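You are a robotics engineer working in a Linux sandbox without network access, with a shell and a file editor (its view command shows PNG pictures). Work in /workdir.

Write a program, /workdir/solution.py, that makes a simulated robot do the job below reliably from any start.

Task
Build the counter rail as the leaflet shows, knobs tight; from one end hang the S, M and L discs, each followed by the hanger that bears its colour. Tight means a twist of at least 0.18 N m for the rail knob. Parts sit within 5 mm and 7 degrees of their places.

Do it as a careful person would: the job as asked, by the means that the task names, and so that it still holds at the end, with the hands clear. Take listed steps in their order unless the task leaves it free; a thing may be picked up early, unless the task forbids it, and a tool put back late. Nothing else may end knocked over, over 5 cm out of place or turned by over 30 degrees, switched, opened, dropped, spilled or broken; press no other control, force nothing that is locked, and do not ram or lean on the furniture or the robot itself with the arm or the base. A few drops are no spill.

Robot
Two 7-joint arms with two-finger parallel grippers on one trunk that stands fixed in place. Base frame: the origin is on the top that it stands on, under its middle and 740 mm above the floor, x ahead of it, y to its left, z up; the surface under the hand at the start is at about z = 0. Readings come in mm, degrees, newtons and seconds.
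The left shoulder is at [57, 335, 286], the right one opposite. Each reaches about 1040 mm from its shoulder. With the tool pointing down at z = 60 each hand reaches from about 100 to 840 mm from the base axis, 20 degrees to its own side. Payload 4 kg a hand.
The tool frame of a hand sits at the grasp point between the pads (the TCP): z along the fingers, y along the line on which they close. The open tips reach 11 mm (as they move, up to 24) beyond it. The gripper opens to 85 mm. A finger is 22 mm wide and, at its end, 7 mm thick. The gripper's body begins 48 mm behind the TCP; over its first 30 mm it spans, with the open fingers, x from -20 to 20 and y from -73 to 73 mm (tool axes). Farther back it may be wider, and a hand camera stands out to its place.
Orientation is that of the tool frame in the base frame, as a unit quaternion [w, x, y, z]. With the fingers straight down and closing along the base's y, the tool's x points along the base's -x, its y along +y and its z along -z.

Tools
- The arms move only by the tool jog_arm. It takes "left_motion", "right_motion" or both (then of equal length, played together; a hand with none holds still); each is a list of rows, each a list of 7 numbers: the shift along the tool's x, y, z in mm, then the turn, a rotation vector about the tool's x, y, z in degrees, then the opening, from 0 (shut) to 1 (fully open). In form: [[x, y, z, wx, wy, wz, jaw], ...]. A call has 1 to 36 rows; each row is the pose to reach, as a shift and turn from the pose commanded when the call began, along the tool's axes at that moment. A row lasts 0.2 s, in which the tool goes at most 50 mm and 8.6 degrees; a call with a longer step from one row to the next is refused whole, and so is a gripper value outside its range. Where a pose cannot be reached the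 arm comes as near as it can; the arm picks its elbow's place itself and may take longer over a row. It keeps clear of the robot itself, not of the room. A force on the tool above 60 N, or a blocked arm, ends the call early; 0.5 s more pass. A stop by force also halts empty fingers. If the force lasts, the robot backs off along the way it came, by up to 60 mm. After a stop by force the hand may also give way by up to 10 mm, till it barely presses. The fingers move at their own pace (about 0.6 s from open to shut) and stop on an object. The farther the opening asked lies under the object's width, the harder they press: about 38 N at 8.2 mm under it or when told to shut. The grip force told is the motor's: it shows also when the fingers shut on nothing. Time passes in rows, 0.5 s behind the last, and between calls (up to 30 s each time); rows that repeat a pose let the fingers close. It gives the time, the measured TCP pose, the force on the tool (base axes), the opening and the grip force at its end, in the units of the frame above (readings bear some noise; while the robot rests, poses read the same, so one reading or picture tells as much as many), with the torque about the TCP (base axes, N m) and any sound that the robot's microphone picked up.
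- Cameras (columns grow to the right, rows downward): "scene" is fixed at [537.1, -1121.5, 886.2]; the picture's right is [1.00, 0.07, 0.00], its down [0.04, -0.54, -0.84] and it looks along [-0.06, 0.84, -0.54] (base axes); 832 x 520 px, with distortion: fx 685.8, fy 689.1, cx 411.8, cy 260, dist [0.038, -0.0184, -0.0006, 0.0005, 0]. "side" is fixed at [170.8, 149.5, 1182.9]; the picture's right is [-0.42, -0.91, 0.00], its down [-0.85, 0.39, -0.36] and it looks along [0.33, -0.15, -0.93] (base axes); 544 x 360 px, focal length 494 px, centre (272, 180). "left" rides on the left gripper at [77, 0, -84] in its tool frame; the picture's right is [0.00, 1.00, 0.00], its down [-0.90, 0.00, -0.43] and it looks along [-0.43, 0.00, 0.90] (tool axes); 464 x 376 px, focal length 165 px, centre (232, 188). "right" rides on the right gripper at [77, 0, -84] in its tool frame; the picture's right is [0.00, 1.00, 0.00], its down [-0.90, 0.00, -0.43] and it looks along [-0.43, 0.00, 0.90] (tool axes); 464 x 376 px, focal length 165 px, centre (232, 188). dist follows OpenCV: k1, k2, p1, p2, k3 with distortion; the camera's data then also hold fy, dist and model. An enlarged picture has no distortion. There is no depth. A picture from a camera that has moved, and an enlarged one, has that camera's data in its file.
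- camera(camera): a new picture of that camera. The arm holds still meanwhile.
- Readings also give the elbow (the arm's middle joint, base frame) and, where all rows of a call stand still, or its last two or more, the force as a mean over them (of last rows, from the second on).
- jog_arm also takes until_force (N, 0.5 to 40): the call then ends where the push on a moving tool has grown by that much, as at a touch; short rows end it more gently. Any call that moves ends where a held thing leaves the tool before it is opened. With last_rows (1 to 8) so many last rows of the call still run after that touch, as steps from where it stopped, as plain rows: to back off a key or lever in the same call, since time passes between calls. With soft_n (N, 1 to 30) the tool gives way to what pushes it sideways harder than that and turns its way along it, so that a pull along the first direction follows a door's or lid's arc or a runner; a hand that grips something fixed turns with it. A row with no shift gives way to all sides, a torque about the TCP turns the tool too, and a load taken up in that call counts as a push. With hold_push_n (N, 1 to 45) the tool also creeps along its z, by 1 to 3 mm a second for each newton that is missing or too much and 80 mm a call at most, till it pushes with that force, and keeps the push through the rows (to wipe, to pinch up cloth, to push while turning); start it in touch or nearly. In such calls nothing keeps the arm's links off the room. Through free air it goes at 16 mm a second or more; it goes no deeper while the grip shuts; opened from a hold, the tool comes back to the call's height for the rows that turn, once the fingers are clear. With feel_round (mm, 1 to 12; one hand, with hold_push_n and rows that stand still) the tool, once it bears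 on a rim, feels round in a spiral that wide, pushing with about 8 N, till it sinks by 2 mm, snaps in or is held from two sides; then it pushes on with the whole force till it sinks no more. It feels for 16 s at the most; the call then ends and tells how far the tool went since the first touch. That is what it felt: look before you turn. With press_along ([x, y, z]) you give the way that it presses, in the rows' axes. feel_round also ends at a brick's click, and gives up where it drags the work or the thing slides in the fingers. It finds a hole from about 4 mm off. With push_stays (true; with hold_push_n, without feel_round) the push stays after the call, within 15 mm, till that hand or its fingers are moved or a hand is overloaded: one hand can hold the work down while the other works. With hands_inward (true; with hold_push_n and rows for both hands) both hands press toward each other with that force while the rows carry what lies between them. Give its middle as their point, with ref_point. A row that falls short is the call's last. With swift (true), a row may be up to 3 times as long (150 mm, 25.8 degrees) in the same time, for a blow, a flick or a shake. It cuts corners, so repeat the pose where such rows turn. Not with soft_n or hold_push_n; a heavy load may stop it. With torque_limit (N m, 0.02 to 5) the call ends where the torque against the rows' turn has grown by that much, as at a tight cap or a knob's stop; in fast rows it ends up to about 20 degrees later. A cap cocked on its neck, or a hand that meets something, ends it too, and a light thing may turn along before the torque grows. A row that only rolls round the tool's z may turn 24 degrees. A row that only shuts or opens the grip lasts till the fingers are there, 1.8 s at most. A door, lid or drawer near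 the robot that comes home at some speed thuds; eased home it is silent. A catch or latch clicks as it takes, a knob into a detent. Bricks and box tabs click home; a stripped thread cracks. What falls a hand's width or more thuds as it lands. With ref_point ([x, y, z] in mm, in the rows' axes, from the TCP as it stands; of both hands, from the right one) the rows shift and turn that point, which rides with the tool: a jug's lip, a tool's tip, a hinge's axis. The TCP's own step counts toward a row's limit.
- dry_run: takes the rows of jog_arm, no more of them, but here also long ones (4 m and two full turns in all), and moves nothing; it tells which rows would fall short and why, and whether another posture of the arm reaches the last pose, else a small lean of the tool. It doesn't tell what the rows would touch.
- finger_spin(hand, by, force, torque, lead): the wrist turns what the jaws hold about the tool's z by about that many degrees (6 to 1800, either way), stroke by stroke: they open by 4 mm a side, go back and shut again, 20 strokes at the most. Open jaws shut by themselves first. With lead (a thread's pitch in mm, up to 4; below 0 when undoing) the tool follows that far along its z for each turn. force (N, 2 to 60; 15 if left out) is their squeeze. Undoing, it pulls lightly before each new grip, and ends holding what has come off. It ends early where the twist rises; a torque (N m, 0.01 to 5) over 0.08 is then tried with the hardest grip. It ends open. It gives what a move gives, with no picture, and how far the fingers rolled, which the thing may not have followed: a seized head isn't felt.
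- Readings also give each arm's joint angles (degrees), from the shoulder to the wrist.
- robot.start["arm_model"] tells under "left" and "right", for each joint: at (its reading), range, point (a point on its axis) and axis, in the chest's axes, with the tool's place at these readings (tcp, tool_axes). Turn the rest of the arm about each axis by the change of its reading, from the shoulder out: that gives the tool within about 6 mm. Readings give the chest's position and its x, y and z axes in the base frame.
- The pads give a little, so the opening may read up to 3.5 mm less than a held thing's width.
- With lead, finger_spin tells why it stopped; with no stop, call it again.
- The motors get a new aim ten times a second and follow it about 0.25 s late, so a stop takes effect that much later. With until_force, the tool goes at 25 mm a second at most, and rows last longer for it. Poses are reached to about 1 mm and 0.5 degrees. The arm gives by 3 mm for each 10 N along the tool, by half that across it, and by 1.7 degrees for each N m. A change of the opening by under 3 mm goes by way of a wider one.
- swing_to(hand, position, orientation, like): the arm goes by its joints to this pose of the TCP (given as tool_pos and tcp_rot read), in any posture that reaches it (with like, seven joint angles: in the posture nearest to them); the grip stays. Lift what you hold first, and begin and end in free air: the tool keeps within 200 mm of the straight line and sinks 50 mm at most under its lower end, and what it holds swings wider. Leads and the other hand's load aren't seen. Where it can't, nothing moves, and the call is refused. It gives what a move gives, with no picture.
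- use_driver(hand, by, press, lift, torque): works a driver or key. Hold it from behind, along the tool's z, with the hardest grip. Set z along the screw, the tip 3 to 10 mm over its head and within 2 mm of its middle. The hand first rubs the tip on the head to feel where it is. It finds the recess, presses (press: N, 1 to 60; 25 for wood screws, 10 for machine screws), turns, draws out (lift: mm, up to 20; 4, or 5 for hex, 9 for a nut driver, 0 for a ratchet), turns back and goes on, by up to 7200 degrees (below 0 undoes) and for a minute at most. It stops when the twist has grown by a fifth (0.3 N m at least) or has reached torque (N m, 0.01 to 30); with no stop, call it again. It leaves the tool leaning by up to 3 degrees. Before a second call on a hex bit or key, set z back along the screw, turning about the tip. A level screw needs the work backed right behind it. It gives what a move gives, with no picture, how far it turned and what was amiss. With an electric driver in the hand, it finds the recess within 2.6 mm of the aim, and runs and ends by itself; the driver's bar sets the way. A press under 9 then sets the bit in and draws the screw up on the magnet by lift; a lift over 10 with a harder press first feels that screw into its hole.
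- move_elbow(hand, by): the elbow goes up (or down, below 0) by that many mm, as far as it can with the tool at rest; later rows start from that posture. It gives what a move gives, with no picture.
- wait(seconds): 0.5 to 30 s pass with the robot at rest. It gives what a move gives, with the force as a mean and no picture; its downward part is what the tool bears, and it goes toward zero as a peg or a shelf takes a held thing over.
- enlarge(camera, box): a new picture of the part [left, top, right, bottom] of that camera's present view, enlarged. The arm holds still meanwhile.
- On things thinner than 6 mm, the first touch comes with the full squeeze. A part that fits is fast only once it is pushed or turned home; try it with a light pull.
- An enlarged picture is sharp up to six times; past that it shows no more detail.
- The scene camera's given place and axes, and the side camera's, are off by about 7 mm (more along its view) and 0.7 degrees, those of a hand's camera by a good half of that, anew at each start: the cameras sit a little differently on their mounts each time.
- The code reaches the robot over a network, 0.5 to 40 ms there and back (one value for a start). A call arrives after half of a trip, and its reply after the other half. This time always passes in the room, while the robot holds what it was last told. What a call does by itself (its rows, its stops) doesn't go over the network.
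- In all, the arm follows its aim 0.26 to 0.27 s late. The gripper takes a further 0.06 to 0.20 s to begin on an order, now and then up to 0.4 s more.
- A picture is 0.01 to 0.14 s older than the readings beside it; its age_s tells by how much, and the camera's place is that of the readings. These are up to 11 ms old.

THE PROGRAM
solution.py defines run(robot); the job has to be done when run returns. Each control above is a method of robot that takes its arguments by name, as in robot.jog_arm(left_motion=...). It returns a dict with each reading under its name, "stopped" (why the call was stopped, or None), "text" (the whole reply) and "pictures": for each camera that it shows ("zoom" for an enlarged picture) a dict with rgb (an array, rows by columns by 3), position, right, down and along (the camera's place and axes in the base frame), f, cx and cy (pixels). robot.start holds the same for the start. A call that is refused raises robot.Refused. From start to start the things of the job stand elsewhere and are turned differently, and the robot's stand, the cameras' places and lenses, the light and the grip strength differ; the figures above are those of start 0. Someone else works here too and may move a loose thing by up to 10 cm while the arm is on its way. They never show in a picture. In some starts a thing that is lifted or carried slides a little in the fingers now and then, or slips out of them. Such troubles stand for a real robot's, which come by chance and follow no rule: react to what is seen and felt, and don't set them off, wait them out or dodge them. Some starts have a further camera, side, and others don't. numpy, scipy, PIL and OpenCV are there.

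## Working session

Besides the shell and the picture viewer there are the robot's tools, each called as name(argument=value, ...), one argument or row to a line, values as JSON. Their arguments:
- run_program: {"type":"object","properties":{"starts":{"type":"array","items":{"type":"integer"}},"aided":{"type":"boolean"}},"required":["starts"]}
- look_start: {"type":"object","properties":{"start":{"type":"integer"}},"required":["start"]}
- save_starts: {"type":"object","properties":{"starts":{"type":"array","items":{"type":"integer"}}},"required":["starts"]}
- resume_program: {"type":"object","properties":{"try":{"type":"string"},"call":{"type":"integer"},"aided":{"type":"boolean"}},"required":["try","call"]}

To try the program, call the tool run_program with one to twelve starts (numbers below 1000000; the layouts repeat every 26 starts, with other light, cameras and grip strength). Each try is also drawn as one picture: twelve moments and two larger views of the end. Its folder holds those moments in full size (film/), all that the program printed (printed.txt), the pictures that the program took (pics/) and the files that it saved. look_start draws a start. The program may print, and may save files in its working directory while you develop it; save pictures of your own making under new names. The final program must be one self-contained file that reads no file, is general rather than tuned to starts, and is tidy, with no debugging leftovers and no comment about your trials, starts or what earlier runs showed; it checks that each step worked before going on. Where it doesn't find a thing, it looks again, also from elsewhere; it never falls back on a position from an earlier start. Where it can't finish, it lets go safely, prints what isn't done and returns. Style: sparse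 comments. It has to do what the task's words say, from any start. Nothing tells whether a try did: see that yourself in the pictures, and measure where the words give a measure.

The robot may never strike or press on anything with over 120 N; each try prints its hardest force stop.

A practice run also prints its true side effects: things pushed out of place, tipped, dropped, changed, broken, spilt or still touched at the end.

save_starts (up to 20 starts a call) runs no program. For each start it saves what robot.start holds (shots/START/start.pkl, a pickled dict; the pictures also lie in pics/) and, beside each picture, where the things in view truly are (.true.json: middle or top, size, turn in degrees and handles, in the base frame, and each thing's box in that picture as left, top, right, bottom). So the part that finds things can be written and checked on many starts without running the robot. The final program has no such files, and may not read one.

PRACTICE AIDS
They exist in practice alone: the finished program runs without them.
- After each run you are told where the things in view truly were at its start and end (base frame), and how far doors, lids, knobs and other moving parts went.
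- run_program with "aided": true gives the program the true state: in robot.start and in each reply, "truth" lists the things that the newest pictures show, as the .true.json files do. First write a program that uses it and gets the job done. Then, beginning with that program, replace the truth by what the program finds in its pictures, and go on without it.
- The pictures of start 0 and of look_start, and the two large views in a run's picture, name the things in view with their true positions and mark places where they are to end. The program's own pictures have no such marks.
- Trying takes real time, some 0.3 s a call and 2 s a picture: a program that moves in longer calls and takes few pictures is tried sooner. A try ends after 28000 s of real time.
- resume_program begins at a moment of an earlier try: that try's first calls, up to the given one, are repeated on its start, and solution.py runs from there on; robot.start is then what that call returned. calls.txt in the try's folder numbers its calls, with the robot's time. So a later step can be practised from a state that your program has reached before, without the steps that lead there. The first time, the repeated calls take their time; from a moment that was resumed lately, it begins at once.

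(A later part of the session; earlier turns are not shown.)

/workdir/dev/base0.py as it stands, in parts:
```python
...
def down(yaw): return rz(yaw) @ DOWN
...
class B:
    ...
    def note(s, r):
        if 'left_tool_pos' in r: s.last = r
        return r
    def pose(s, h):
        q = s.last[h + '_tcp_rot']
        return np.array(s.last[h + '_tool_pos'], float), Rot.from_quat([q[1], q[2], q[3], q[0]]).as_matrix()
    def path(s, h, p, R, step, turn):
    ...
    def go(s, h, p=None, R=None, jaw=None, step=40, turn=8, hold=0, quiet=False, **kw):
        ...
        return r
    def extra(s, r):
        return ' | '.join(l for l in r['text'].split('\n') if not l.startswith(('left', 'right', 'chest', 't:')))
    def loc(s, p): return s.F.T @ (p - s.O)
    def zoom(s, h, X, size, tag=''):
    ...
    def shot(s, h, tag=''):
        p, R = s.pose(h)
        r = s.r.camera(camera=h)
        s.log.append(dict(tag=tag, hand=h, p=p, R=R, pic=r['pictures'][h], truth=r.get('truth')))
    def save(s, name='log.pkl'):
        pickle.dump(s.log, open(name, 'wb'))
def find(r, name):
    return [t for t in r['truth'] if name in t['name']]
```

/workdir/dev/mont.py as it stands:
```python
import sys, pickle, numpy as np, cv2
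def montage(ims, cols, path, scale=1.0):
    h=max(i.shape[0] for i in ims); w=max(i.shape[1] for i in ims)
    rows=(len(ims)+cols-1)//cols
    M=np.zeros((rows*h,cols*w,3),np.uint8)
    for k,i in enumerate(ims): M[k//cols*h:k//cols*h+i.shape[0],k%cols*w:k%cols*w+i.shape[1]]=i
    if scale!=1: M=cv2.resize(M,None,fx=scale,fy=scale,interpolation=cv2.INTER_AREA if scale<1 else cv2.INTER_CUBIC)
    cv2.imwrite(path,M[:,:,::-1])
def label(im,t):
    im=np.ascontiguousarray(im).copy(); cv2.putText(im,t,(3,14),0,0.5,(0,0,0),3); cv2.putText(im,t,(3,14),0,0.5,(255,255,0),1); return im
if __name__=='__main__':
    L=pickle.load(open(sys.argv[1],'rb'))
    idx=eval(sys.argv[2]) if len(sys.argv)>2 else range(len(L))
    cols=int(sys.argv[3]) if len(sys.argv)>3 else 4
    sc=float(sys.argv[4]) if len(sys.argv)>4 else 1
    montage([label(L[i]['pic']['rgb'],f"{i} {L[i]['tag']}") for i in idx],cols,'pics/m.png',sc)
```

View /workdir/pics/m.png

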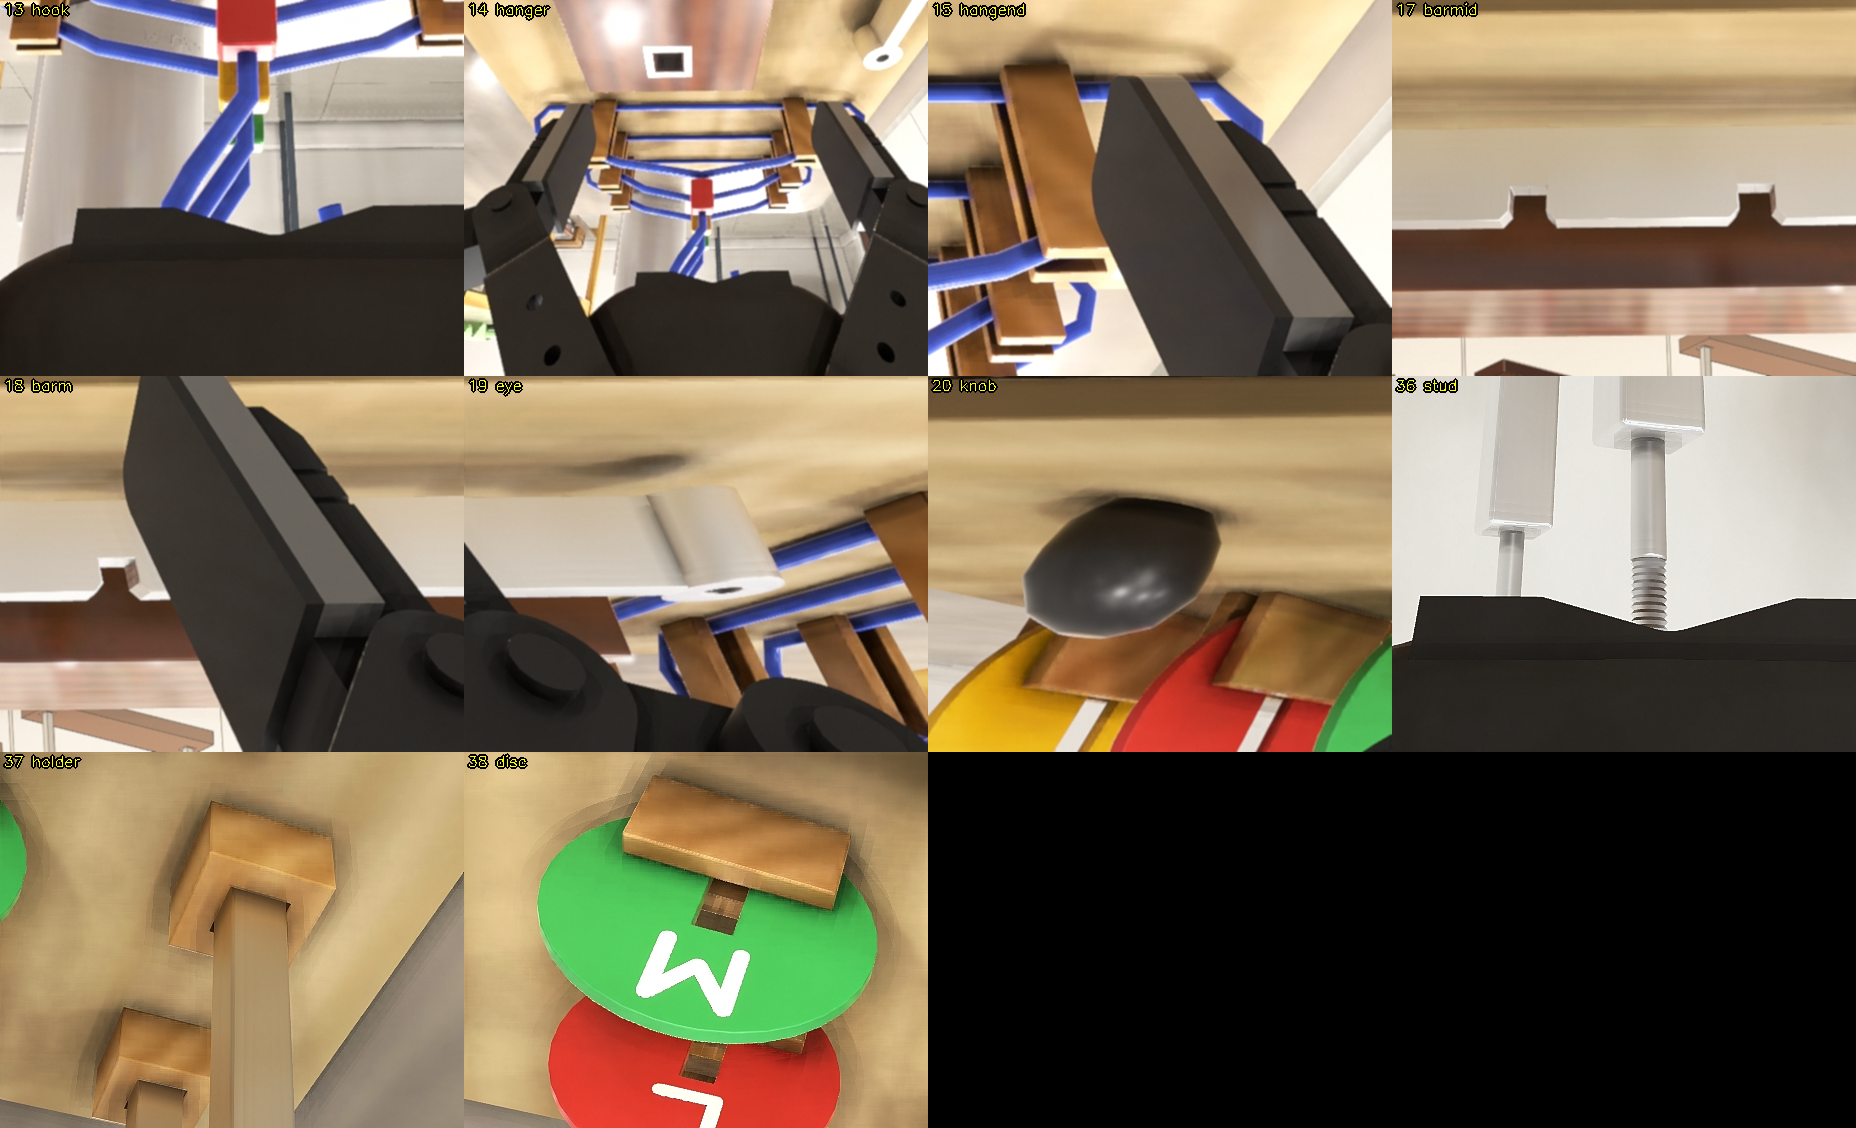

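```bash
cd /workdir; cat > dev/vis0.py <<'EOF'
import pickle, numpy as np, cv2, sys
from scipy.spatial.transform import Rotation as Rot
from scipy.optimize import least_squares
from scipy.ndimage import map_coordinates, gaussian_filter
np.set_printoptions(suppress=True, linewidth=200, precision=3)
def rz(d): return Rot.from_euler('z', d, degrees=True).as_matrix()
def rv(w): return Rot.from_rotvec(w, degrees=True).as_matrix()
CAM_P = np.array([77.0, 0, -84.0])
_a = np.radians(25.5)
CAM_R = np.array([[0, 1, 0], [-np.cos(_a), 0, -np.sin(_a)], [-np.sin(_a), 0, np.cos(_a)]]).T
def ortho(M):
    u,_,v=np.linalg.svd(M); return u@v
class V:
    def __init__(s,e):
        z=e['pic']; s.e=e; s.rgb=z['rgb']; s.C0=np.array(z['position'],float); s.R0=ortho(np.array([z['right'],z['down'],z['along']]).T)
        s.f,s.cx,s.cy=z['f'],z['cx'],z['cy']; s.set(np.zeros(6))
    def set(s,m): s.C=s.C0+s.R0@m[:3]; s.R=s.R0@rv(m[3:])
    def proj(s,X):
        c=(X-s.C)@s.R; return np.stack([s.cx+s.f*c[...,0]/c[...,2], s.cy+s.f*c[...,1]/c[...,2]],-1)
    def ray(s,uv):
        uv=np.asarray(uv,float); return np.stack([(uv[...,0]-s.cx)/s.f,(uv[...,1]-s.cy)/s.f,np.ones(uv.shape[:-1])],-1)@s.R.T
    def plane(s,uv,p,n):
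        d=s.ray(uv); t=((p-s.C)@n)/(d@n); return s.C+d*t[...,None]
def square(h,n=8):
    t=(np.arange(n)+.5)/n*1.6-.8; P=[];T=[]
    for k in range(4):
        R=rz(90*k); P.append(np.stack([np.full(n,h),t*h,0*t],1)@R.T); T.append(np.tile(R[:,1],(n,1)))
    return np.vstack(P),np.vstack(T)
def samp(im,uv): return map_coordinates(im,[uv[...,1]-.5,uv[...,0]-.5],order=1,mode='nearest')
def socket(v,c,F,ho=14.2,hi=9.2):
    g=gaussian_filter(v.rgb.min(2).astype(float),1.0)
    Po,To=square(ho); Pi,Ti=square(hi)
    P=np.vstack([Po,Pi])@F.T+c; N=np.cross(np.vstack([To,-Ti]),[0,0,1.])@F.T; T=np.vstack([To,Ti])@F.T
    uv=v.proj(P); t=v.proj(P+T)-uv; n=np.stack([t[:,1],-t[:,0]],1); n/=np.linalg.norm(n,axis=1)[:,None]
    n*=np.sign(((v.proj(P+N)-uv)*n).sum(1))[:,None]
    if (uv<0).any() or (uv>[464,376]).any(): return None
    d=np.mgrid[-60:61:2,-60:61:2].reshape(2,-1).T
    q=uv[None]+d[:,None]; sc=np.clip(samp(g,q-2*n)-samp(g,q+2*n),-40,40).mean(1)
    uv=uv+d[sc.argmax()]
    if sc.max()<30: return None
    o=np.arange(-5,5.01,.25); pr=samp(g,uv[:,None]+o[None,:,None]*n[:,None]); gr=-np.gradient(pr,axis=1)
    w=np.clip(gr-.5*gr.max(1,keepdims=True),0,None); off=(w*o).sum(1)/w.sum(1)
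    return uv+off[:,None]*n,n,sc.max()
def calib(L,c0,yaw,mode='cam',verbose=True):
    F=rz(yaw); obs=[]
    for e in L:
        if not e['tag'].startswith('sock'): continue
        v=V(e); sg=1 if e['tag']=='sockP' else -1
        if mode=='tool': v.C0=e['p']+v.R0@CAM_R.T@CAM_P; v.set(np.zeros(6))
        o=socket(v,c0+F@[190*sg,0,0],F)
        if o is not None and v.f>900: obs.append((v,sg,o))
    def res(x,split=False):
        out=[]; F=rz(x[15])
        for v,sg,(uv,n,_) in obs:
            v.set(x[:6] if v.e['hand']=='left' else x[6:12])
            P=np.vstack([square(x[16])[0],square(x[17])[0]])@F.T+x[12:15]+F@[x[18]*sg,0,0]
            out.append(((v.proj(P)-uv)*n).sum(1))
        return out if split else np.concatenate(out+[x[:12]*0.01])
    x0=np.r_[np.zeros(12),c0,yaw,14.2,9.2,190]
    r=least_squares(res,x0,loss='soft_l1')
    x=r.x
    if verbose:
        print(mode,'L',x[:6],'R',x[6:12],'foot',x[12:])
        print(' '.join(f"{v.e['hand'][0]}{sg}:{np.sqrt((q**2).mean()):.2f}" for (v,sg,o),q in zip(obs,res(x,True))))
    return x
if __name__=='__main__':
    L=pickle.load(open('runs/007_start0/log.pkl','rb'))
    for m in ['cam','tool']: calib(L,np.array([488,35,41.]),45,m)
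EOF
python3 dev/vis0.py
```

```text
cam L [-3.447  4.555  0.387 -0.031 -0.24  -0.344] R [-3.668 -2.516 -1.949 -0.588  0.106  0.435] foot [487.621  34.871  40.881  45.155  14.109   9.078 190.134]
r-1:0.40 r-1:0.66 r-1:0.85 r1:0.70 r-1:0.72 r-1:0.77 r-1:1.09 r1:0.66 l1:0.70 l1:1.01 l-1:0.28 l1:0.44 l-1:0.29 l1:0.35 l-1:0.41 l1:0.47 l1:0.56 l1:0.91
tool L [-3.027  5.014 -0.421 -0.038 -0.322 -0.215] R [-3.478 -1.818 -2.305 -0.511  0.048  0.564] foot [487.827  35.066  41.075  45.012  14.097   9.074 189.966]
r-1:0.38 r-1:0.63 r-1:0.62 r1:0.35 r-1:0.44 r-1:0.60 r-1:0.48 r1:0.52 l1:0.32 l1:0.66 l-1:0.19 l1:0.24 l-1:0.25 l1:0.29 l-1:0.25 l1:0.35 l1:0.32 l1:0.59
```

```bash
cd /workdir; cat > dev/rect.py <<'EOF'
import sys; sys.path.insert(0,'dev')
from vis0 import *
from mont import montage, label
M0={'left':np.array([-3.027,5.014,-0.421,-0.038,-0.322,-0.215]),'right':np.array([-3.478,-1.818,-2.305,-0.511,0.048,0.564])}
O=np.array([487.83,35.07,0]); F=rz(45)
def view(e,M=M0):
    v=V(e); v.C0=e['p']+v.R0@CAM_R.T@CAM_P; v.set(M[e['hand']]); return v
def rect(v,o,a,b,ra,rb,k=6,grid=10):
    A=np.arange(ra[0],ra[1],1/k); Bv=np.arange(rb[1],rb[0],-1/k)
    X=np.array(o,float)+A[None,:,None]*np.array(a,float)+Bv[:,None,None]*np.array(b,float)
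    uv=(v.proj(O+X@F.T)-.5).astype(np.float32)
    im=cv2.remap(v.rgb,uv[...,0],uv[...,1],cv2.INTER_CUBIC).copy(); ov=im.copy()
    for t in range(int(np.ceil(ra[0]/grid))*grid,int(ra[1]),grid):
        x=int(round((t-ra[0])*k)); cv2.line(ov,(x,0),(x,len(Bv)),(0,255,255),1); cv2.putText(im,str(t),(x+2,len(Bv)-4),0,.4,(255,0,255),1); cv2.putText(ov,str(t),(x+2,len(Bv)-4),0,.4,(255,0,255),1)
    for t in range(int(np.ceil(rb[0]/grid))*grid,int(rb[1]),grid):
        y=int(round((rb[1]-t)*k)); cv2.line(ov,(0,y),(len(A),y),(0,255,255),1); cv2.putText(im,str(t),(2,y-2),0,.4,(255,0,255),1); cv2.putText(ov,str(t),(2,y-2),0,.4,(255,0,255),1)
    return cv2.addWeighted(im,.65,ov,.35,0)
X,Y,Z=np.eye(3)
if __name__=='__main__':
    A=pickle.load(open('runs/006_start0/log.pkl','rb')); B=pickle.load(open('runs/007_start0/log.pkl','rb'))
    ims=[rect(view(A[25]),(-280,-20,0),Y,Z,(-45,45),(75,170)),
     rect(view(A[17]),(273,-20,0),Y,Z,(-45,45),(0,95)),
     rect(view(B[17]),(0,-133,0),X,Z,(-35,35),(10,50),8,5),
     rect(view(A[22]),(0,-130,39),X,Y,(-35,35),(-20,20),8,5),
     rect(view(A[20]),(190,-130,39),X,Y,(-25,25),(-20,20),10,5),
     rect(view(B[36]),(280,80,0),rz(20)@Y,Z,(-20,20),(175,225),11,5)]
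    montage(ims,3,'pics/m.png')
EOF
python3 dev/rect.py
```

```text
(no output)
```

View /workdir/pics/m.png

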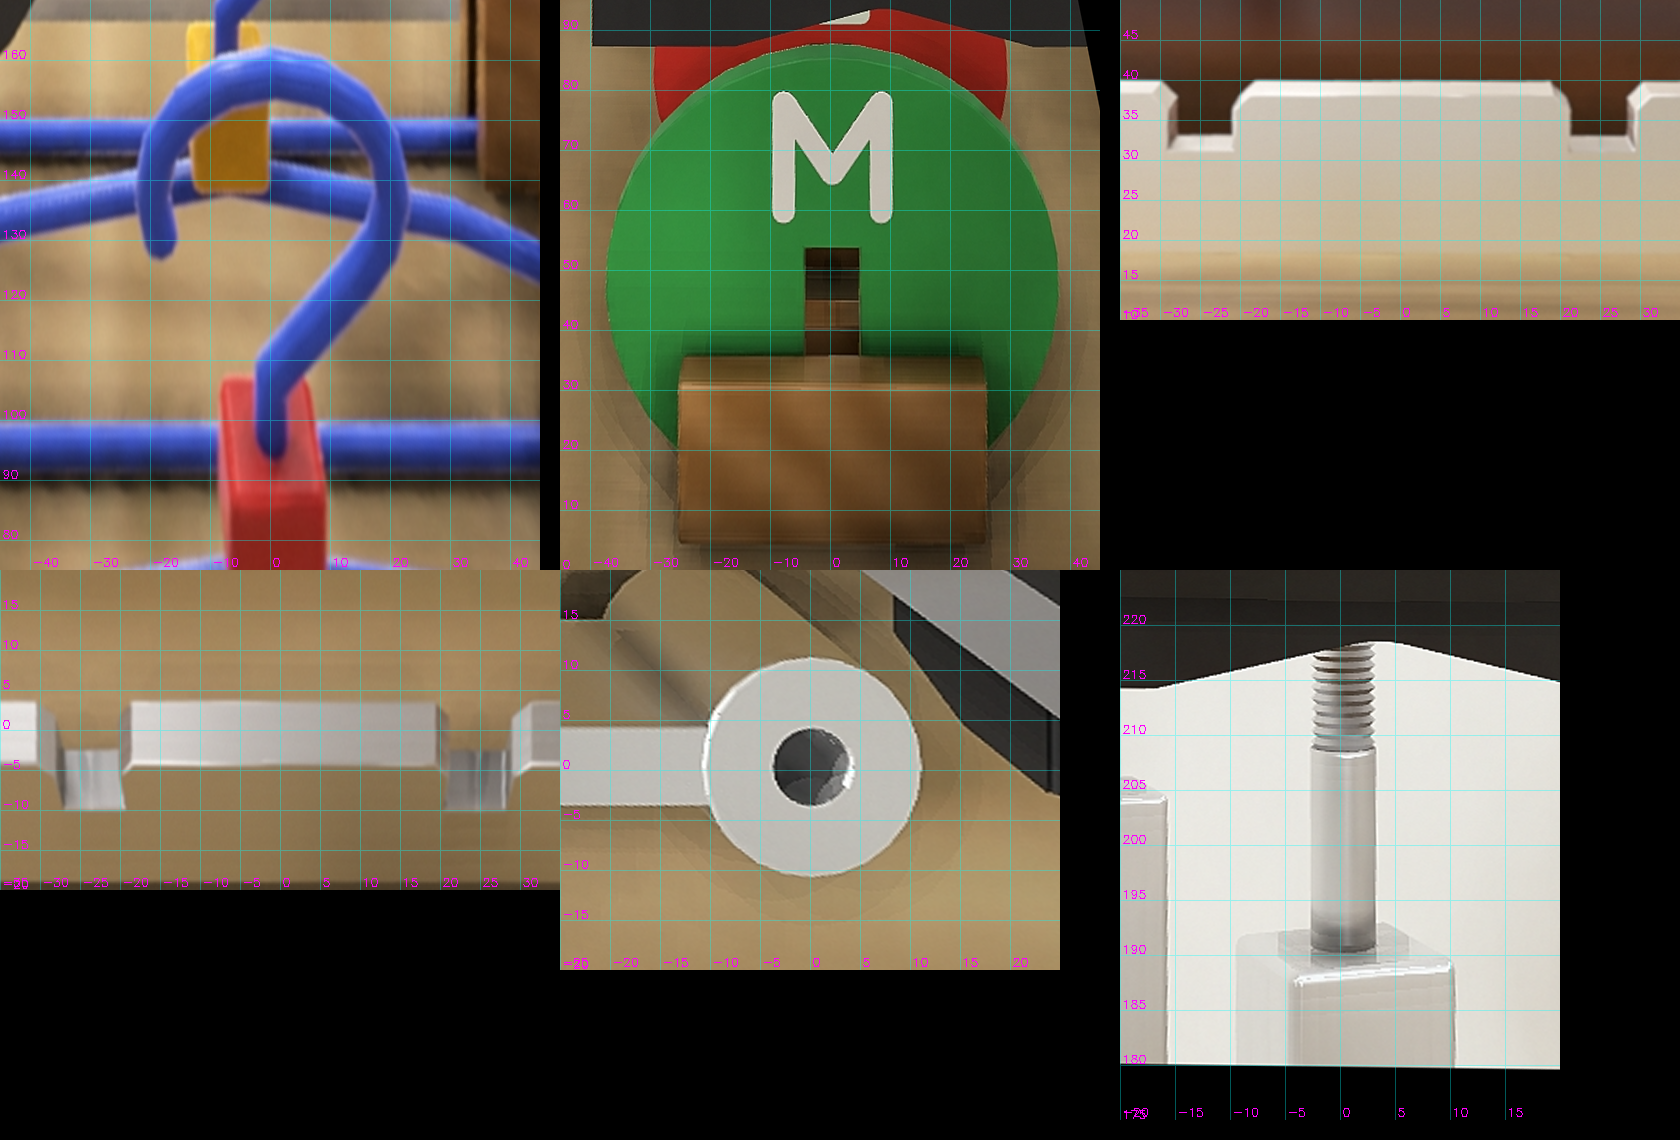

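```bash
cd /workdir; python3 - <<'EOF'
s=open('dev/base0.py').read()
s=s.replace("    def extra(s, r):",'''    def fine(s, h, p, R, tip=(0, 0, 0), tol=0.25, n=4, quiet=True):
        tip = np.array(tip, float)
        for k in range(n):
            p1, R1 = s.pose(h)
            e = np.linalg.norm(p1 + R1 @ tip - p - R @ tip); a = np.linalg.norm(Rot.from_matrix(R1 @ R.T).as_rotvec(degrees=True))
            if e < tol and a < 0.17: break
            s.go(h, p, R, hold=2, quiet=quiet)
        p1, R1 = s.pose(h)
        print('  fine', k, np.round(s.F.T @ (p1 + R1 @ tip - p - R @ tip), 2), np.round(Rot.from_matrix(R1 @ R.T).as_rotvec(degrees=True), 2))
    def show(s, r, h, what=''):
        p1, R1 = s.pose(h)
        print(what, 'at', np.round(s.loc(p1), 1), 'F', np.round(s.F.T @ r[h + '_force'], 1), 'T', np.round(s.F.T @ r[h + '_torque'], 2), 'w', r[h+'_gripper_width'], r[h+'_finger_force'], r['stopped'] or '', 't', r['t'], s.extra(r))
    def extra(s, r):''')
s+='''
def tr(b, r, name):
    for t in find(r, name): print('   truth', t['name'], np.round(b.loc(np.array(t['centre'])), 1), t.get('yaw'), t.get('tilt'), t.get('foot_top_z'))
def setup(robot):
    b = B(robot)
    O = np.array([487.83, 35.07, 0]); Y = 45; F = rz(Y)
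    b.O, b.F = O, F
    return b, (lambda x, y, z: O + F @ np.array([x, y, z], float)), Y
'''
open('dev/base0.py','w').write(s)
EOF
cat > dev/e3.py <<'EOF'
def run(robot):
    b, W, Y = setup(robot)
    h = 'left'
    b.go('right', W(-250, -300, 350), down(Y + 90))
    for ux, sx in ((280, -190), (370, 190)):
        R = down(Y + 90)
        b.go(h, W(ux, 80, 330), R, jaw=0.5, hold=2)
        b.go(h, W(ux, 80, 260), R, hold=2)
        b.fine(h, W(ux, 80, 260), R, quiet=False)
        b.show(b.note(robot.wait(seconds=2)), h, 'wait')
        b.go(h, W(ux, 80, 185), R, step=15, hold=2)
        b.fine(h, W(ux, 80, 185), R, quiet=False)
        b.go(h, jaw=0, hold=4)
        p, Q = b.pose(h)
        tip = Q.T @ (W(ux, 80, 11) - p); print('tip', tip)
        b.go(h, W(ux, 80, 225), R, step=8)
        b.go(h, W(ux, 80, 300), R, hold=2)
        b.shot(h, 'held')
        p, Q = b.pose(h)
        b.zoom(h, p + Q @ tip, 40, 'tip')
        b.go(h, W(sx, 0, 300), R)
        p = W(sx, 0, 46) - R @ tip
        b.go(h, p, R, hold=2)
        b.fine(h, p, R, tip, quiet=False)
        b.zoom(h, W(sx, 0, 41), 40, 'over')
        r = b.go(h, W(sx, 0, 5) - R @ tip, R, step=3, until_force=12)
        b.show(r, h, 'in')
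        b.zoom(h, W(sx, 0, 41), 40, 'in')
        b.go(h, jaw=0.45, hold=3)
        b.go(h, W(sx, 0, 330), R, step=20, hold=2)
        b.shot(h, 'after')
        tr(b, robot.camera(camera='scene'), 'upright')
    b.save()
EOF
cat dev/base0.py dev/e3.py > solution.py
```

```text
(no output)
```

run_program(
  starts=[0],
  aided=true,
)

```text
start 0: the program ran to its end; ended at 91 s after 63 calls; force stops 0; side effects: none; picture: runs/008_start0/film.png
truly, at the start (base frame, mm): rail upright middle [629.0, 290.0, 117.0], turned 45.0 degrees; rail upright middle [693.0, 354.0, 117.0], turned 45.0 degrees; notched bar middle [580.0, -57.0, 29.0], turned 45.0 degrees; yellow size disc middle [774.0, 293.0, 48.0], turned 45.0 degrees; small child hanger middle [266.0, -215.0, 86.0], turned 45.0 degrees; green size disc middle [697.0, 216.0, 48.0], turned 45.0 degrees; medium child hanger middle [227.0, -254.0, 86.0], turned 45.0 degrees; red size disc middle [735.0, 255.0, 48.0], turned 45.0 degrees; large child hanger middle [304.0, -176.0, 86.0], turned 45.0 degrees; rail knob middle [774.0, 145.0, 25.0], turned 45.0 degrees; rail knob middle [838.0, 209.0, 25.0], turned 45.0 degrees; rail foot middle [488.0, 35.0, 26.0], turned 45.0 degrees; rail board middle [502.0, 21.0, 32.0], turned 45.0 degrees
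truly, at the end (base frame, mm): rail upright middle [354.0, -99.0, 121.0], turned 45.0 degrees; rail upright middle [622.0, 170.0, 121.0], turned 45.0 degrees; notched bar middle [580.0, -57.0, 29.0], turned 45.0 degrees; yellow size disc middle [774.0, 293.0, 48.0], turned 45.0 degrees; small child hanger middle [266.0, -215.0, 86.0], turned 45.0 degrees; green size disc middle [697.0, 216.0, 48.0], turned 45.0 degrees; medium child hanger middle [227.0, -254.0, 86.0], turned 45.0 degrees; red size disc middle [735.0, 255.0, 48.0], turned 45.0 degrees; large child hanger middle [305.0, -176.0, 86.0], turned 45.0 degrees; rail knob middle [774.0, 145.0, 25.0], turned 45.0 degrees; rail knob middle [838.0, 209.0, 25.0], turned 45.0 degrees; rail foot middle [488.0, 35.0, 26.0], turned 45.0 degrees; rail board middle [502.0, 21.0, 32.0], turned 45.0 degrees; rail leaflet middle [284.0, 209.0, 133.0], turned 48.0 degrees
] [ 0.04  0.51 -0.03] F [ 0.4 -0.5  0.1] w 43.5 0.0  t 68.4 
go l [370.  80. 185.] err [0.5 1.  0.5] [-0.02 -0.26 -0.03] F [-0.2  1.1  0.3] w 43.5 0.1  t 69.5 
go l [370.  80. 185.] err [-0.3 -1.4  0.2] [-0.02 -0.26 -0.03] F [0.  0.  0.4] w 43.5 0.0  t 70.7 
  fine 3 [-0.25 -1.4   0.2 ] [ 0.17 -0.19 -0.03]
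go l [369.7  78.6 185.2] err [0.  0.  0.1] [0. 0. 0.] F [-1.  -1.  -0.6] w 16.0 37.8  t 72.6 
tip [ -1.45318813   0.52418738 174.29894535]
go l [370.  80. 225.] err [ 0.7  0.4 -0.5] [ 0.42  0.18 -0.03] F [ 0.4  0.1 -2. ] w 16.0 37.9  t 74.2 
go l [370.  80. 300.] err [ 0.9 -1.4  0.2] [-0.3   0.12 -0.03] F [-0.2 -0.1 -0.6] w 16.0 38.1  t 75.5 
go l [190.  -0. 300.] err [ 2.6  0.3 -1.1] [-0.17 -0.19 -0.03] F [ 0.8  0.1 -0.8] w 16.0 37.5  t 77.2 
go l [190.5  -1.5 220.3] err [-2.3  0.4  0.2] [ 0.23  0.34 -0.03] F [ 0.4 -0.4 -1.2] w 16.0 37.3  t 78.5 
go l [190.5  -1.5 220.3] err [-0.7  0.6  0.6] [-0.11 -0.04 -0.03] F [-1.2 -0.5 -1.1] w 16.0 38.3  t 79.7 
go l [190.5  -1.5 220.3] err [-0.7  0.5  0.5] [-0.11 -0.04 -0.03] F [-0.4 -0.4 -0.1] w 16.0 38.0  t 80.8 
go l [190.5  -1.5 220.3] err [-0.4  0.  -0.8] [-0.11 -0.04 -0.03] F [ 0.9  0.4 -1.2] w 16.0 38.0  t 82.0 
go l [190.5  -1.5 220.3] err [ 0.7 -0.9  0.5] [ 0.51 -0.04 -0.03] F [-0.4 -0.7 -1.6] w 16.0 37.8  t 83.1 
  fine 3 [0.79 0.65 0.52] [ 0.39  0.34 -0.03]
go l [190.5  -1.5 179.3] err [ 0.6 -0.3 10.1] [0.32 0.13 0.48] F [-0.1  0.9  0.7] w 16.0 37.7 stopped in row 14 (left hand): the force on the tool changed by as much as was asked; the commanded pose now lies on the row's line, as far along as the tool got t 86.8 stopped in row 14 (left hand): the force on the tool changed by as much as was asked; the commanded pose now lies on the row's line, as far along as the tool got
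in at [191.1  -1.7 189.4] F [-0.1  0.9  0.7] T [-0.04  0.02  0.03] w 16.0 37.7 stopped in row 14 (left hand): the force on the tool changed by as much as was asked; the commanded pose now lies on the row's line, as far along as the tool got t 86.8 stopped in row 14 (left hand): the force on the tool changed by as much as was asked; the commanded pose now lies on the row's line, as far along as the tool got
go l [191.1  -1.7 189.4] err [0.3 1.  0. ] [-0.44 -0.43  0.11] F [ 0.8  0.4 -0.3] w 37.9 0.1  t 88.5 
go l [190.  -0. 330.] err [-0.8 -1.2 -1.5] [-0.3   0.12 -0.03] F [ 0.5 -0.4  0.4] w 37.9 0.1  t 91.1 
   truth rail upright [-189.4   -0.2  121. ] 45.0 0 [15.0, 226.0]
   truth rail upright [190.3   0.5 121. ] 45.0 0 [15.0, 226.0]
```

```bash
cd /workdir; head -34 runs/008_start0/printed.txt | cut -c1-150; python3 dev/mont.py runs/008_start0/log.pkl "[0,1,2,3,4,6,7,8]" 4
```

```text
go r [-250. -300.  350.] err [-0.7  0.2 -0.2] [-0.06 -0.15 -0.03] F [ 0.2  0.2 -0.4] w 85.2 0.1  t 6.9 
go l [280.  80. 330.] err [ 0.1 -0.7  0.3] [0.11 0.04 0.08] F [ 0.5 -0.6  0.5] w 42.4 0.0  t 14.2 
go l [280.  80. 260.] err [-0.8  0.4 -1.2] [0.11 0.04 0.18] F [ 0.6  0.1 -0.5] w 42.4 0.2  t 15.6 
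go l [280.  80. 260.] err [0.7 0.6 0.6] [ 0.11  0.04 -0.28] F [-0.3  0.1 -0.3] w 42.4 0.0  t 16.7 
go l [280.  80. 260.] err [-0.2 -0.8 -0.1] [-0.38 -0.28  0.23] F [-0.5  0.2  0.2] w 42.4 0.0  t 17.9 
go l [280.  80. 260.] err [ 0.2 -0.8  0. ] [ 0.11  0.04 -0.28] F [-0.1  0.  -0.5] w 42.4 0.1  t 19.0 
go l [280.  80. 260.] err [0.4 1.  0.3] [0.11 0.04 0.23] F [ 0.1 -0.1  0.2] w 42.4 0.0  t 20.1 
  fine 3 [0.37 1.01 0.3 ] [0.04 0.11 0.23]
wait at [280.3  80.9 260.1] F [0.7 0.8 0. ] T [ 0.01  0.03 -0.01] w 42.4 0.1  t 22.7 
go l [280.  80. 185.] err [ 0.4 -0.1 -0.6] [ 0.11  0.04 -0.18] F [ 0.1 -0.  -0.1] w 42.4 0.3  t 24.8 
go l [280.  80. 185.] err [ 0.5 -0.3 -0.2] [ 0.11  0.04 -0.28] F [ 0.4 -0.2 -0.2] w 42.4 0.0  t 26.0 
go l [280.  80. 185.] err [-0.6  0.3  0.4] [-0.62 -0.01  0.18] F [-0.7  0.  -0.3] w 42.4 0.0  t 27.1 
go l [280.  80. 185.] err [-0.1  0.6 -0.4] [0.11 0.04 0.23] F [-0.2 -0.5  0.4] w 42.4 0.0  t 28.3 
go l [280.  80. 185.] err [ 0.5 -0.3  0.7] [0.11 0.04 0.23] F [-0.3 -0.3  0.5] w 42.4 0.2  t 29.4 
  fine 3 [ 0.51 -0.27  0.7 ] [0.04 0.11 0.23]
go l [280.5  79.7 185.7] err [-0.5  0.2 -0.4] [-0.    0.   -0.41] F [-1.4  0.3  0. ] w 16.4 37.5  t 31.4 
tip [  0.26749291  -0.11949006 174.29976289]
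go l [280.  80. 225.] err [-0.5 -0.8  0.4] [ 0.11  0.04 -0.18] F [ 0.5 -0.4 -1.1] w 16.4 37.6  t 32.9 
go l [280.  80. 300.] err [-0.6  1.4 -2. ] [-0.11 -0.04  0.23] F [ 0.3 -0.  -1.4] w 16.4 38.3  t 34.3 
go l [-190.    0.  300.] err [ 0.6 -2.8  3.5] [-0.06 -0.15  0.33] F [-0.3  0.1 -1.5] w 16.4 37.5  t 37.3 
go l [-190.1    0.3  220.3] err [-0.1  2.   0. ] [ 0.23  0.34 -0.18] F [-0.5 -0.2 -1.1] w 16.4 38.2  t 38.8 
go l [-190.1    0.3  220.3] err [-0.2 -0.7 -0.3] [-0.21 -0.09 -0.18] F [-0.7  0.  -1.1] w 16.4 37.5  t 40.0 
go l [-190.1    0.3  220.3] err [ 0.6 -0.1 -0.8] [-0.21 -0.09 -0.18] F [ 0.3  0.7 -0.9] w 16.4 38.4  t 41.1 
go l [-190.1    0.3  220.3] err [-0.5  0.6 -0.4] [ 0.51 -0.04  0.33] F [ 0.4  0.4 -0.6] w 16.4 37.2  t 42.3 
go l [-190.1    0.3  220.3] err [0.6 0.1 1.2] [-0.21 -0.09 -0.18] F [-0.6  0.8 -1.3] w 16.4 37.9  t 43.4 
  fine 3 [ 0.88 -0.59  1.2 ] [-0.09 -0.21 -0.18]
go l [-190.1    0.3  179.3] err [-0.3 -0.3  9.7] [-0.11 -0.04 -0.18] F [1.  0.4 0.8] w 16.4 37.6 stopped in row 15 (left hand): the force on the tool 
in at [-190.4   -0.   189. ] F [1.  0.4 0.8] T [ 0.08 -0.08  0.  ] w 16.4 37.6 stopped in row 15 (left hand): the force on the tool changed by as much
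go l [-190.4   -0.   189. ] err [-0.1 -0.1  0.1] [0.   0.   0.15] F [-0.2  0.2  0.4] w 38.0 0.3  t 48.8 
go l [-190.    0.  330.] err [0.5 0.6 1.1] [-0.26  0.02 -0.18] F [-0.8  0.6  0.3] w 38.0 0.0  t 51.3 
   truth rail upright [-189.4   -0.2  121. ] 45.0 0 [15.0, 226.0]
   truth rail upright [370.6  80.4 117. ] 45.0 0 [11.0, 222.0]
go l [370.  80. 330.] err [ 0.9  1.6 -3.2] [ 0.3  -0.12  0.08] F [-0.6 -0.6 -0.4] w 43.5 0.1  t 55.5 
go l [370.  80. 260.] err [-1.5 -0.5 -1.8] [0.11 0.04 0.08] F [-0.1 -0.5 -0.5] w 43.5 0.1  t 56.8 
```

View /workdir/pics/m.png

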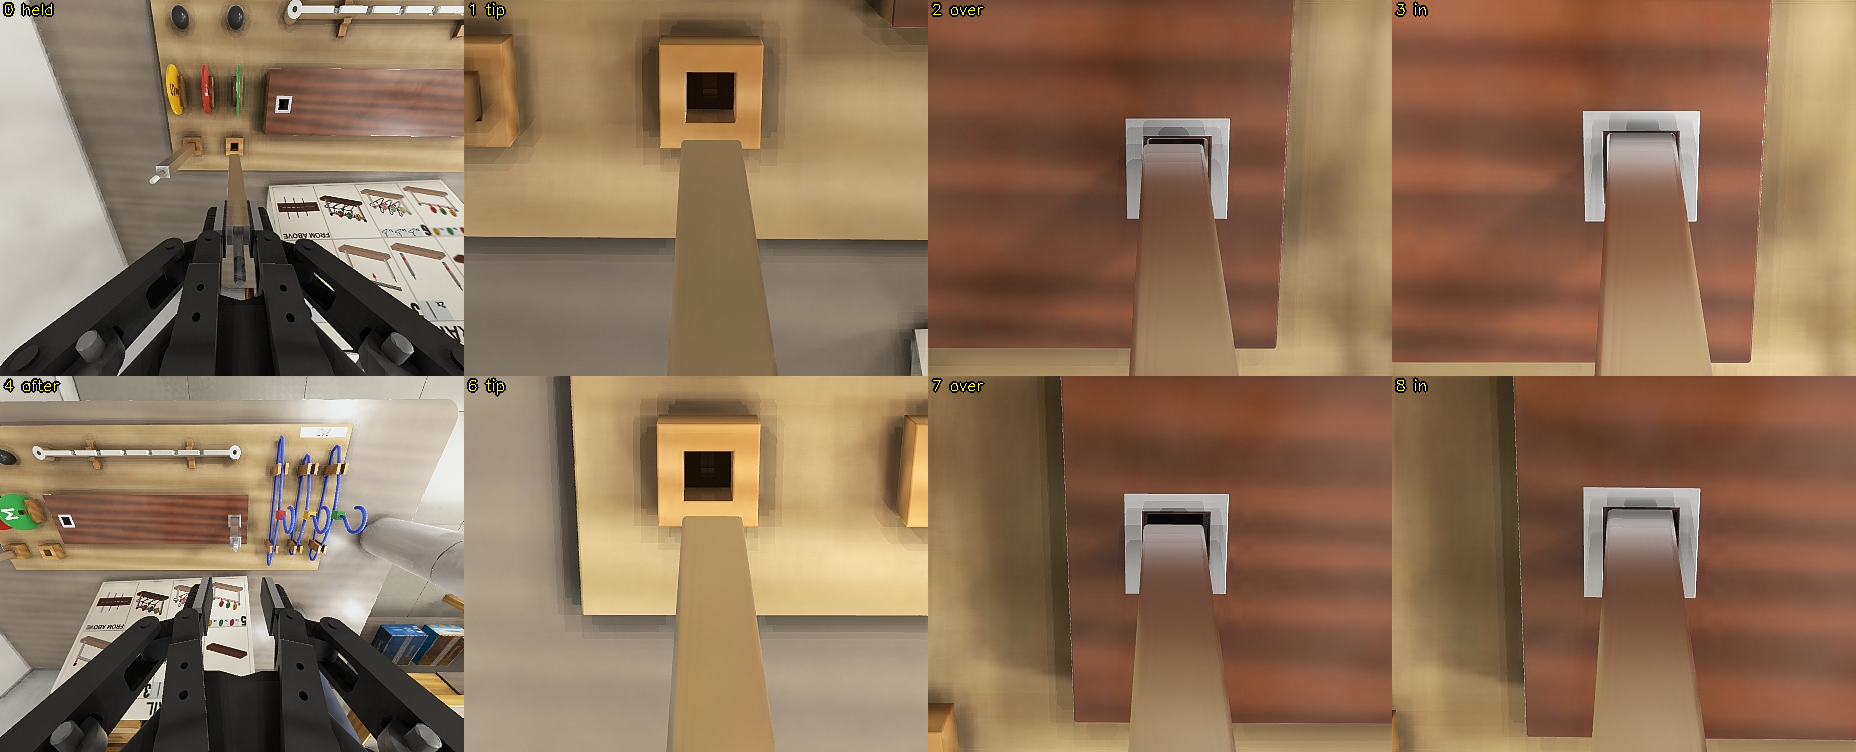

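```bash
cd /workdir; cat > dev/e4.py <<'EOF'
def run(robot):
    b, W, Y = setup(robot)
    h = 'left'
    b.go('right', W(-250, -300, 350), down(Y + 90))
    R = down(Y + 90)
    b.go(h, W(0, 0, 300), R, hold=2)
    p0, R0 = b.pose(h)
    cum = np.zeros(6)
    def st(d, n=1, hold=1):
        nonlocal cum
        d = np.array(d, float)
        rows = [[*map(float, d * (k + 1) / n), 1.0] for k in range(n)]
        r = b.note(robot.jog_arm(left_motion=rows + [rows[-1]] * hold))
        cum += d
        p, Q = b.pose(h)
        print(np.round(cum, 2), '->', np.round(R0.T @ (p - p0) - cum[:3], 1), np.round(Rot.from_matrix(R0.T @ Q).as_rotvec(degrees=True) - cum[3:], 2), r['left_joint angles'])
    for k in range(8): st([0.4, 0, 0, 0, 0, 0])
    for k in range(8): st([-0.4, 0, 0, 0, 0, 0])
    for k in range(6): st([0, 0, 0, 0, 0, 0.1])
    for k in range(6): st([0, 0, 0, 0, 0, -0.1])
    for k in range(3): st([0, 0, 5, 0, 0, 0], 2)
    for k in range(3): st([0, 0, -5, 0, 0, 0], 2)
    for k in range(3): st([0, 0, 5, 0, 0, 0], 2)
EOF
cat dev/base0.py dev/e4.py > solution.py
```

```text
(no output)
```

run_program(
  starts=[0],
  aided=true,
)

```text
start 0: the program ran to its end; ended at 51 s after 41 calls; force stops 0; side effects: none; picture: runs/009_start0/film.png
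truly, at the start (base frame, mm): rail upright middle [629.0, 290.0, 117.0], turned 45.0 degrees; rail upright middle [693.0, 354.0, 117.0], turned 45.0 degrees; notched bar middle [580.0, -57.0, 29.0], turned 45.0 degrees; yellow size disc middle [774.0, 293.0, 48.0], turned 45.0 degrees; small child hanger middle [266.0, -215.0, 86.0], turned 45.0 degrees; green size disc middle [697.0, 216.0, 48.0], turned 45.0 degrees; medium child hanger middle [227.0, -254.0, 86.0], turned 45.0 degrees; red size disc middle [735.0, 255.0, 48.0], turned 45.0 degrees; large child hanger middle [304.0, -176.0, 86.0], turned 45.0 degrees; rail knob middle [774.0, 145.0, 25.0], turned 45.0 degrees; rail knob middle [838.0, 209.0, 25.0], turned 45.0 degrees; rail foot middle [488.0, 35.0, 26.0], turned 45.0 degrees; rail board middle [502.0, 21.0, 32.0], turned 45.0 degrees
truly, at the end (base frame, mm): rail upright middle [629.0, 290.0, 117.0], turned 45.0 degrees; rail upright middle [693.0, 354.0, 117.0], turned 45.0 degrees; notched bar middle [580.0, -57.0, 29.0], turned 45.0 degrees; yellow size disc middle [774.0, 293.0, 48.0], turned 45.0 degrees; small child hanger middle [266.0, -215.0, 86.0], turned 45.0 degrees; green size disc middle [697.0, 216.0, 48.0], turned 45.0 degrees; medium child hanger middle [227.0, -254.0, 86.0], turned 45.0 degrees; red size disc middle [735.0, 255.0, 48.0], turned 45.0 degrees; large child hanger middle [304.0, -176.0, 86.0], turned 45.0 degrees; rail knob middle [774.0, 145.0, 25.0], turned 45.0 degrees; rail knob middle [838.0, 209.0, 25.0], turned 45.0 degrees; rail foot middle [488.0, 35.0, 26.0], turned 45.0 degrees; rail board middle [502.0, 21.0, 32.0], turned 45.0 degrees; rail leaflet middle [284.0, 209.0, 133.0], turned 48.0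 degrees
 [12.9, 35.9, -42.7, 66.5, 23.5, 86.1, -6.6]
[0.4 0.  0.  0.  0.  0. ] -> [ 1.1 -0.2  1.2] [0. 0. 0.] [12.9, 35.9, -42.7, 66.5, 23.5, 86.1, -6.6]
[0. 0. 0. 0. 0. 0.] -> [ 0.6 -1.1  0.1] [ 0.04  0.11 -0.  ] [12.8, 35.8, -42.7, 66.5, 23.5, 86.2, -6.5]
[0.  0.  0.  0.  0.  0.1] -> [ 0.6 -1.1  0.2] [ 0.   0.  -0.1] [12.8, 35.8, -42.7, 66.5, 23.5, 86.2, -6.5]
[0.  0.  0.  0.  0.  0.2] -> [ 0.6 -1.1  0.1] [ 0.   0.  -0.2] [12.8, 35.8, -42.7, 66.5, 23.5, 86.2, -6.5]
[0.  0.  0.  0.  0.  0.3] -> [ 0.6 -1.1  0.2] [0.05 0.11 0.17] [12.8, 35.9, -42.8, 66.5, 23.5, 86.2, -6.1]
[0.  0.  0.  0.  0.  0.4] -> [ 0.1 -0.1  0.1] [0.05 0.11 0.07] [12.7, 35.7, -42.8, 66.7, 23.5, 86.1, -6.1]
[0.  0.  0.  0.  0.  0.5] -> [ 0.1 -0.1  0.2] [ 0.05  0.11 -0.03] [12.7, 35.8, -42.8, 66.7, 23.5, 86.1, -6.1]
[0.  0.  0.  0.  0.  0.6] -> [0.7 0.3 0.4] [ 0.05  0.11 -0.13] [12.9, 35.9, -42.8, 66.5, 23.5, 86.2, -6.2]
[0.  0.  0.  0.  0.  0.5] -> [ 0.  -0.   0.5] [ 0.05  0.11 -0.03] [12.7, 35.7, -42.8, 66.7, 23.5, 86.1, -6.1]
[0.  0.  0.  0.  0.  0.4] -> [-0.2 -0.2  1.4] [0.05 0.11 0.07] [12.7, 35.8, -42.8, 66.9, 23.5, 85.9, -6.2]
[0.  0.  0.  0.  0.  0.3] -> [-0.2 -0.2  1.3] [0.05 0.11 0.17] [12.7, 35.8, -42.8, 66.9, 23.5, 85.9, -6.2]
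[0.  0.  0.  0.  0.  0.2] -> [ 0.6 -0.9  1.6] [0.05 0.11 0.27] [12.8, 35.9, -42.7, 66.7, 23.5, 86.0, -6.1]
[0.  0.  0.  0.  0.  0.1] -> [ 0.6 -0.9  1.5] [0.05 0.11 0.37] [12.8, 35.9, -42.8, 66.7, 23.5, 86.0, -6.1]
[0. 0. 0. 0. 0. 0.] -> [0.1 0.  0.2] [ 0.09  0.21 -0.  ] [12.8, 35.7, -42.7, 66.7, 23.4, 86.0, -6.6]
[0. 0. 5. 0. 0. 0.] -> [ 0.7 -0.5  0.9] [ 0.04  0.11 -0.  ] [12.8, 36.0, -42.5, 67.3, 23.5, 85.3, -6.6]
[ 0.  0. 10.  0.  0.  0.] -> [ 0.4 -0.   1.2] [ 0.04  0.11 -0.  ] [12.7, 36.1, -42.4, 68.2, 23.5, 84.4, -6.8]
[ 0.  0. 15.  0.  0.  0.] -> [ 0.2 -0.1  0.9] [ 0.04  0.11 -0.  ] [12.6, 36.1, -42.3, 68.9, 23.6, 83.6, -7.0]
[ 0.  0. 10.  0.  0.  0.] -> [-0.7 -0.6 -0.2] [ 0.09  0.21 -0.  ] [12.6, 35.8, -42.4, 68.3, 23.4, 84.4, -6.7]
[0. 0. 5. 0. 0. 0.] -> [ 0.4  0.4 -0.2] [ 0.09  0.21 -0.  ] [12.9, 35.8, -42.3, 67.3, 23.3, 85.3, -6.6]
[0. 0. 0. 0. 0. 0.] -> [ 0.7 -0.6 -0. ] [ 0.09  0.21 -0.  ] [13.0, 35.7, -42.3, 66.5, 23.2, 86.1, -6.4]
[0. 0. 5. 0. 0. 0.] -> [ 0.9 -0.1 -0.3] [ 0.04  0.11 -0.  ] [13.0, 35.9, -42.2, 67.1, 23.3, 85.4, -6.5]
[ 0.  0. 10.  0.  0.  0.] -> [ 0.6 -1.5  0.4] [ 0.04  0.11 -0.  ] [12.8, 36.0, -42.1, 67.9, 23.3, 84.5, -6.5]
[ 0.  0. 15.  0.  0.  0.] -> [ 0.3 -0.6  0.8] [ 0.04  0.11 -0.  ] [12.7, 36.1, -42.0, 68.9, 23.4, 83.6, -6.8]
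```

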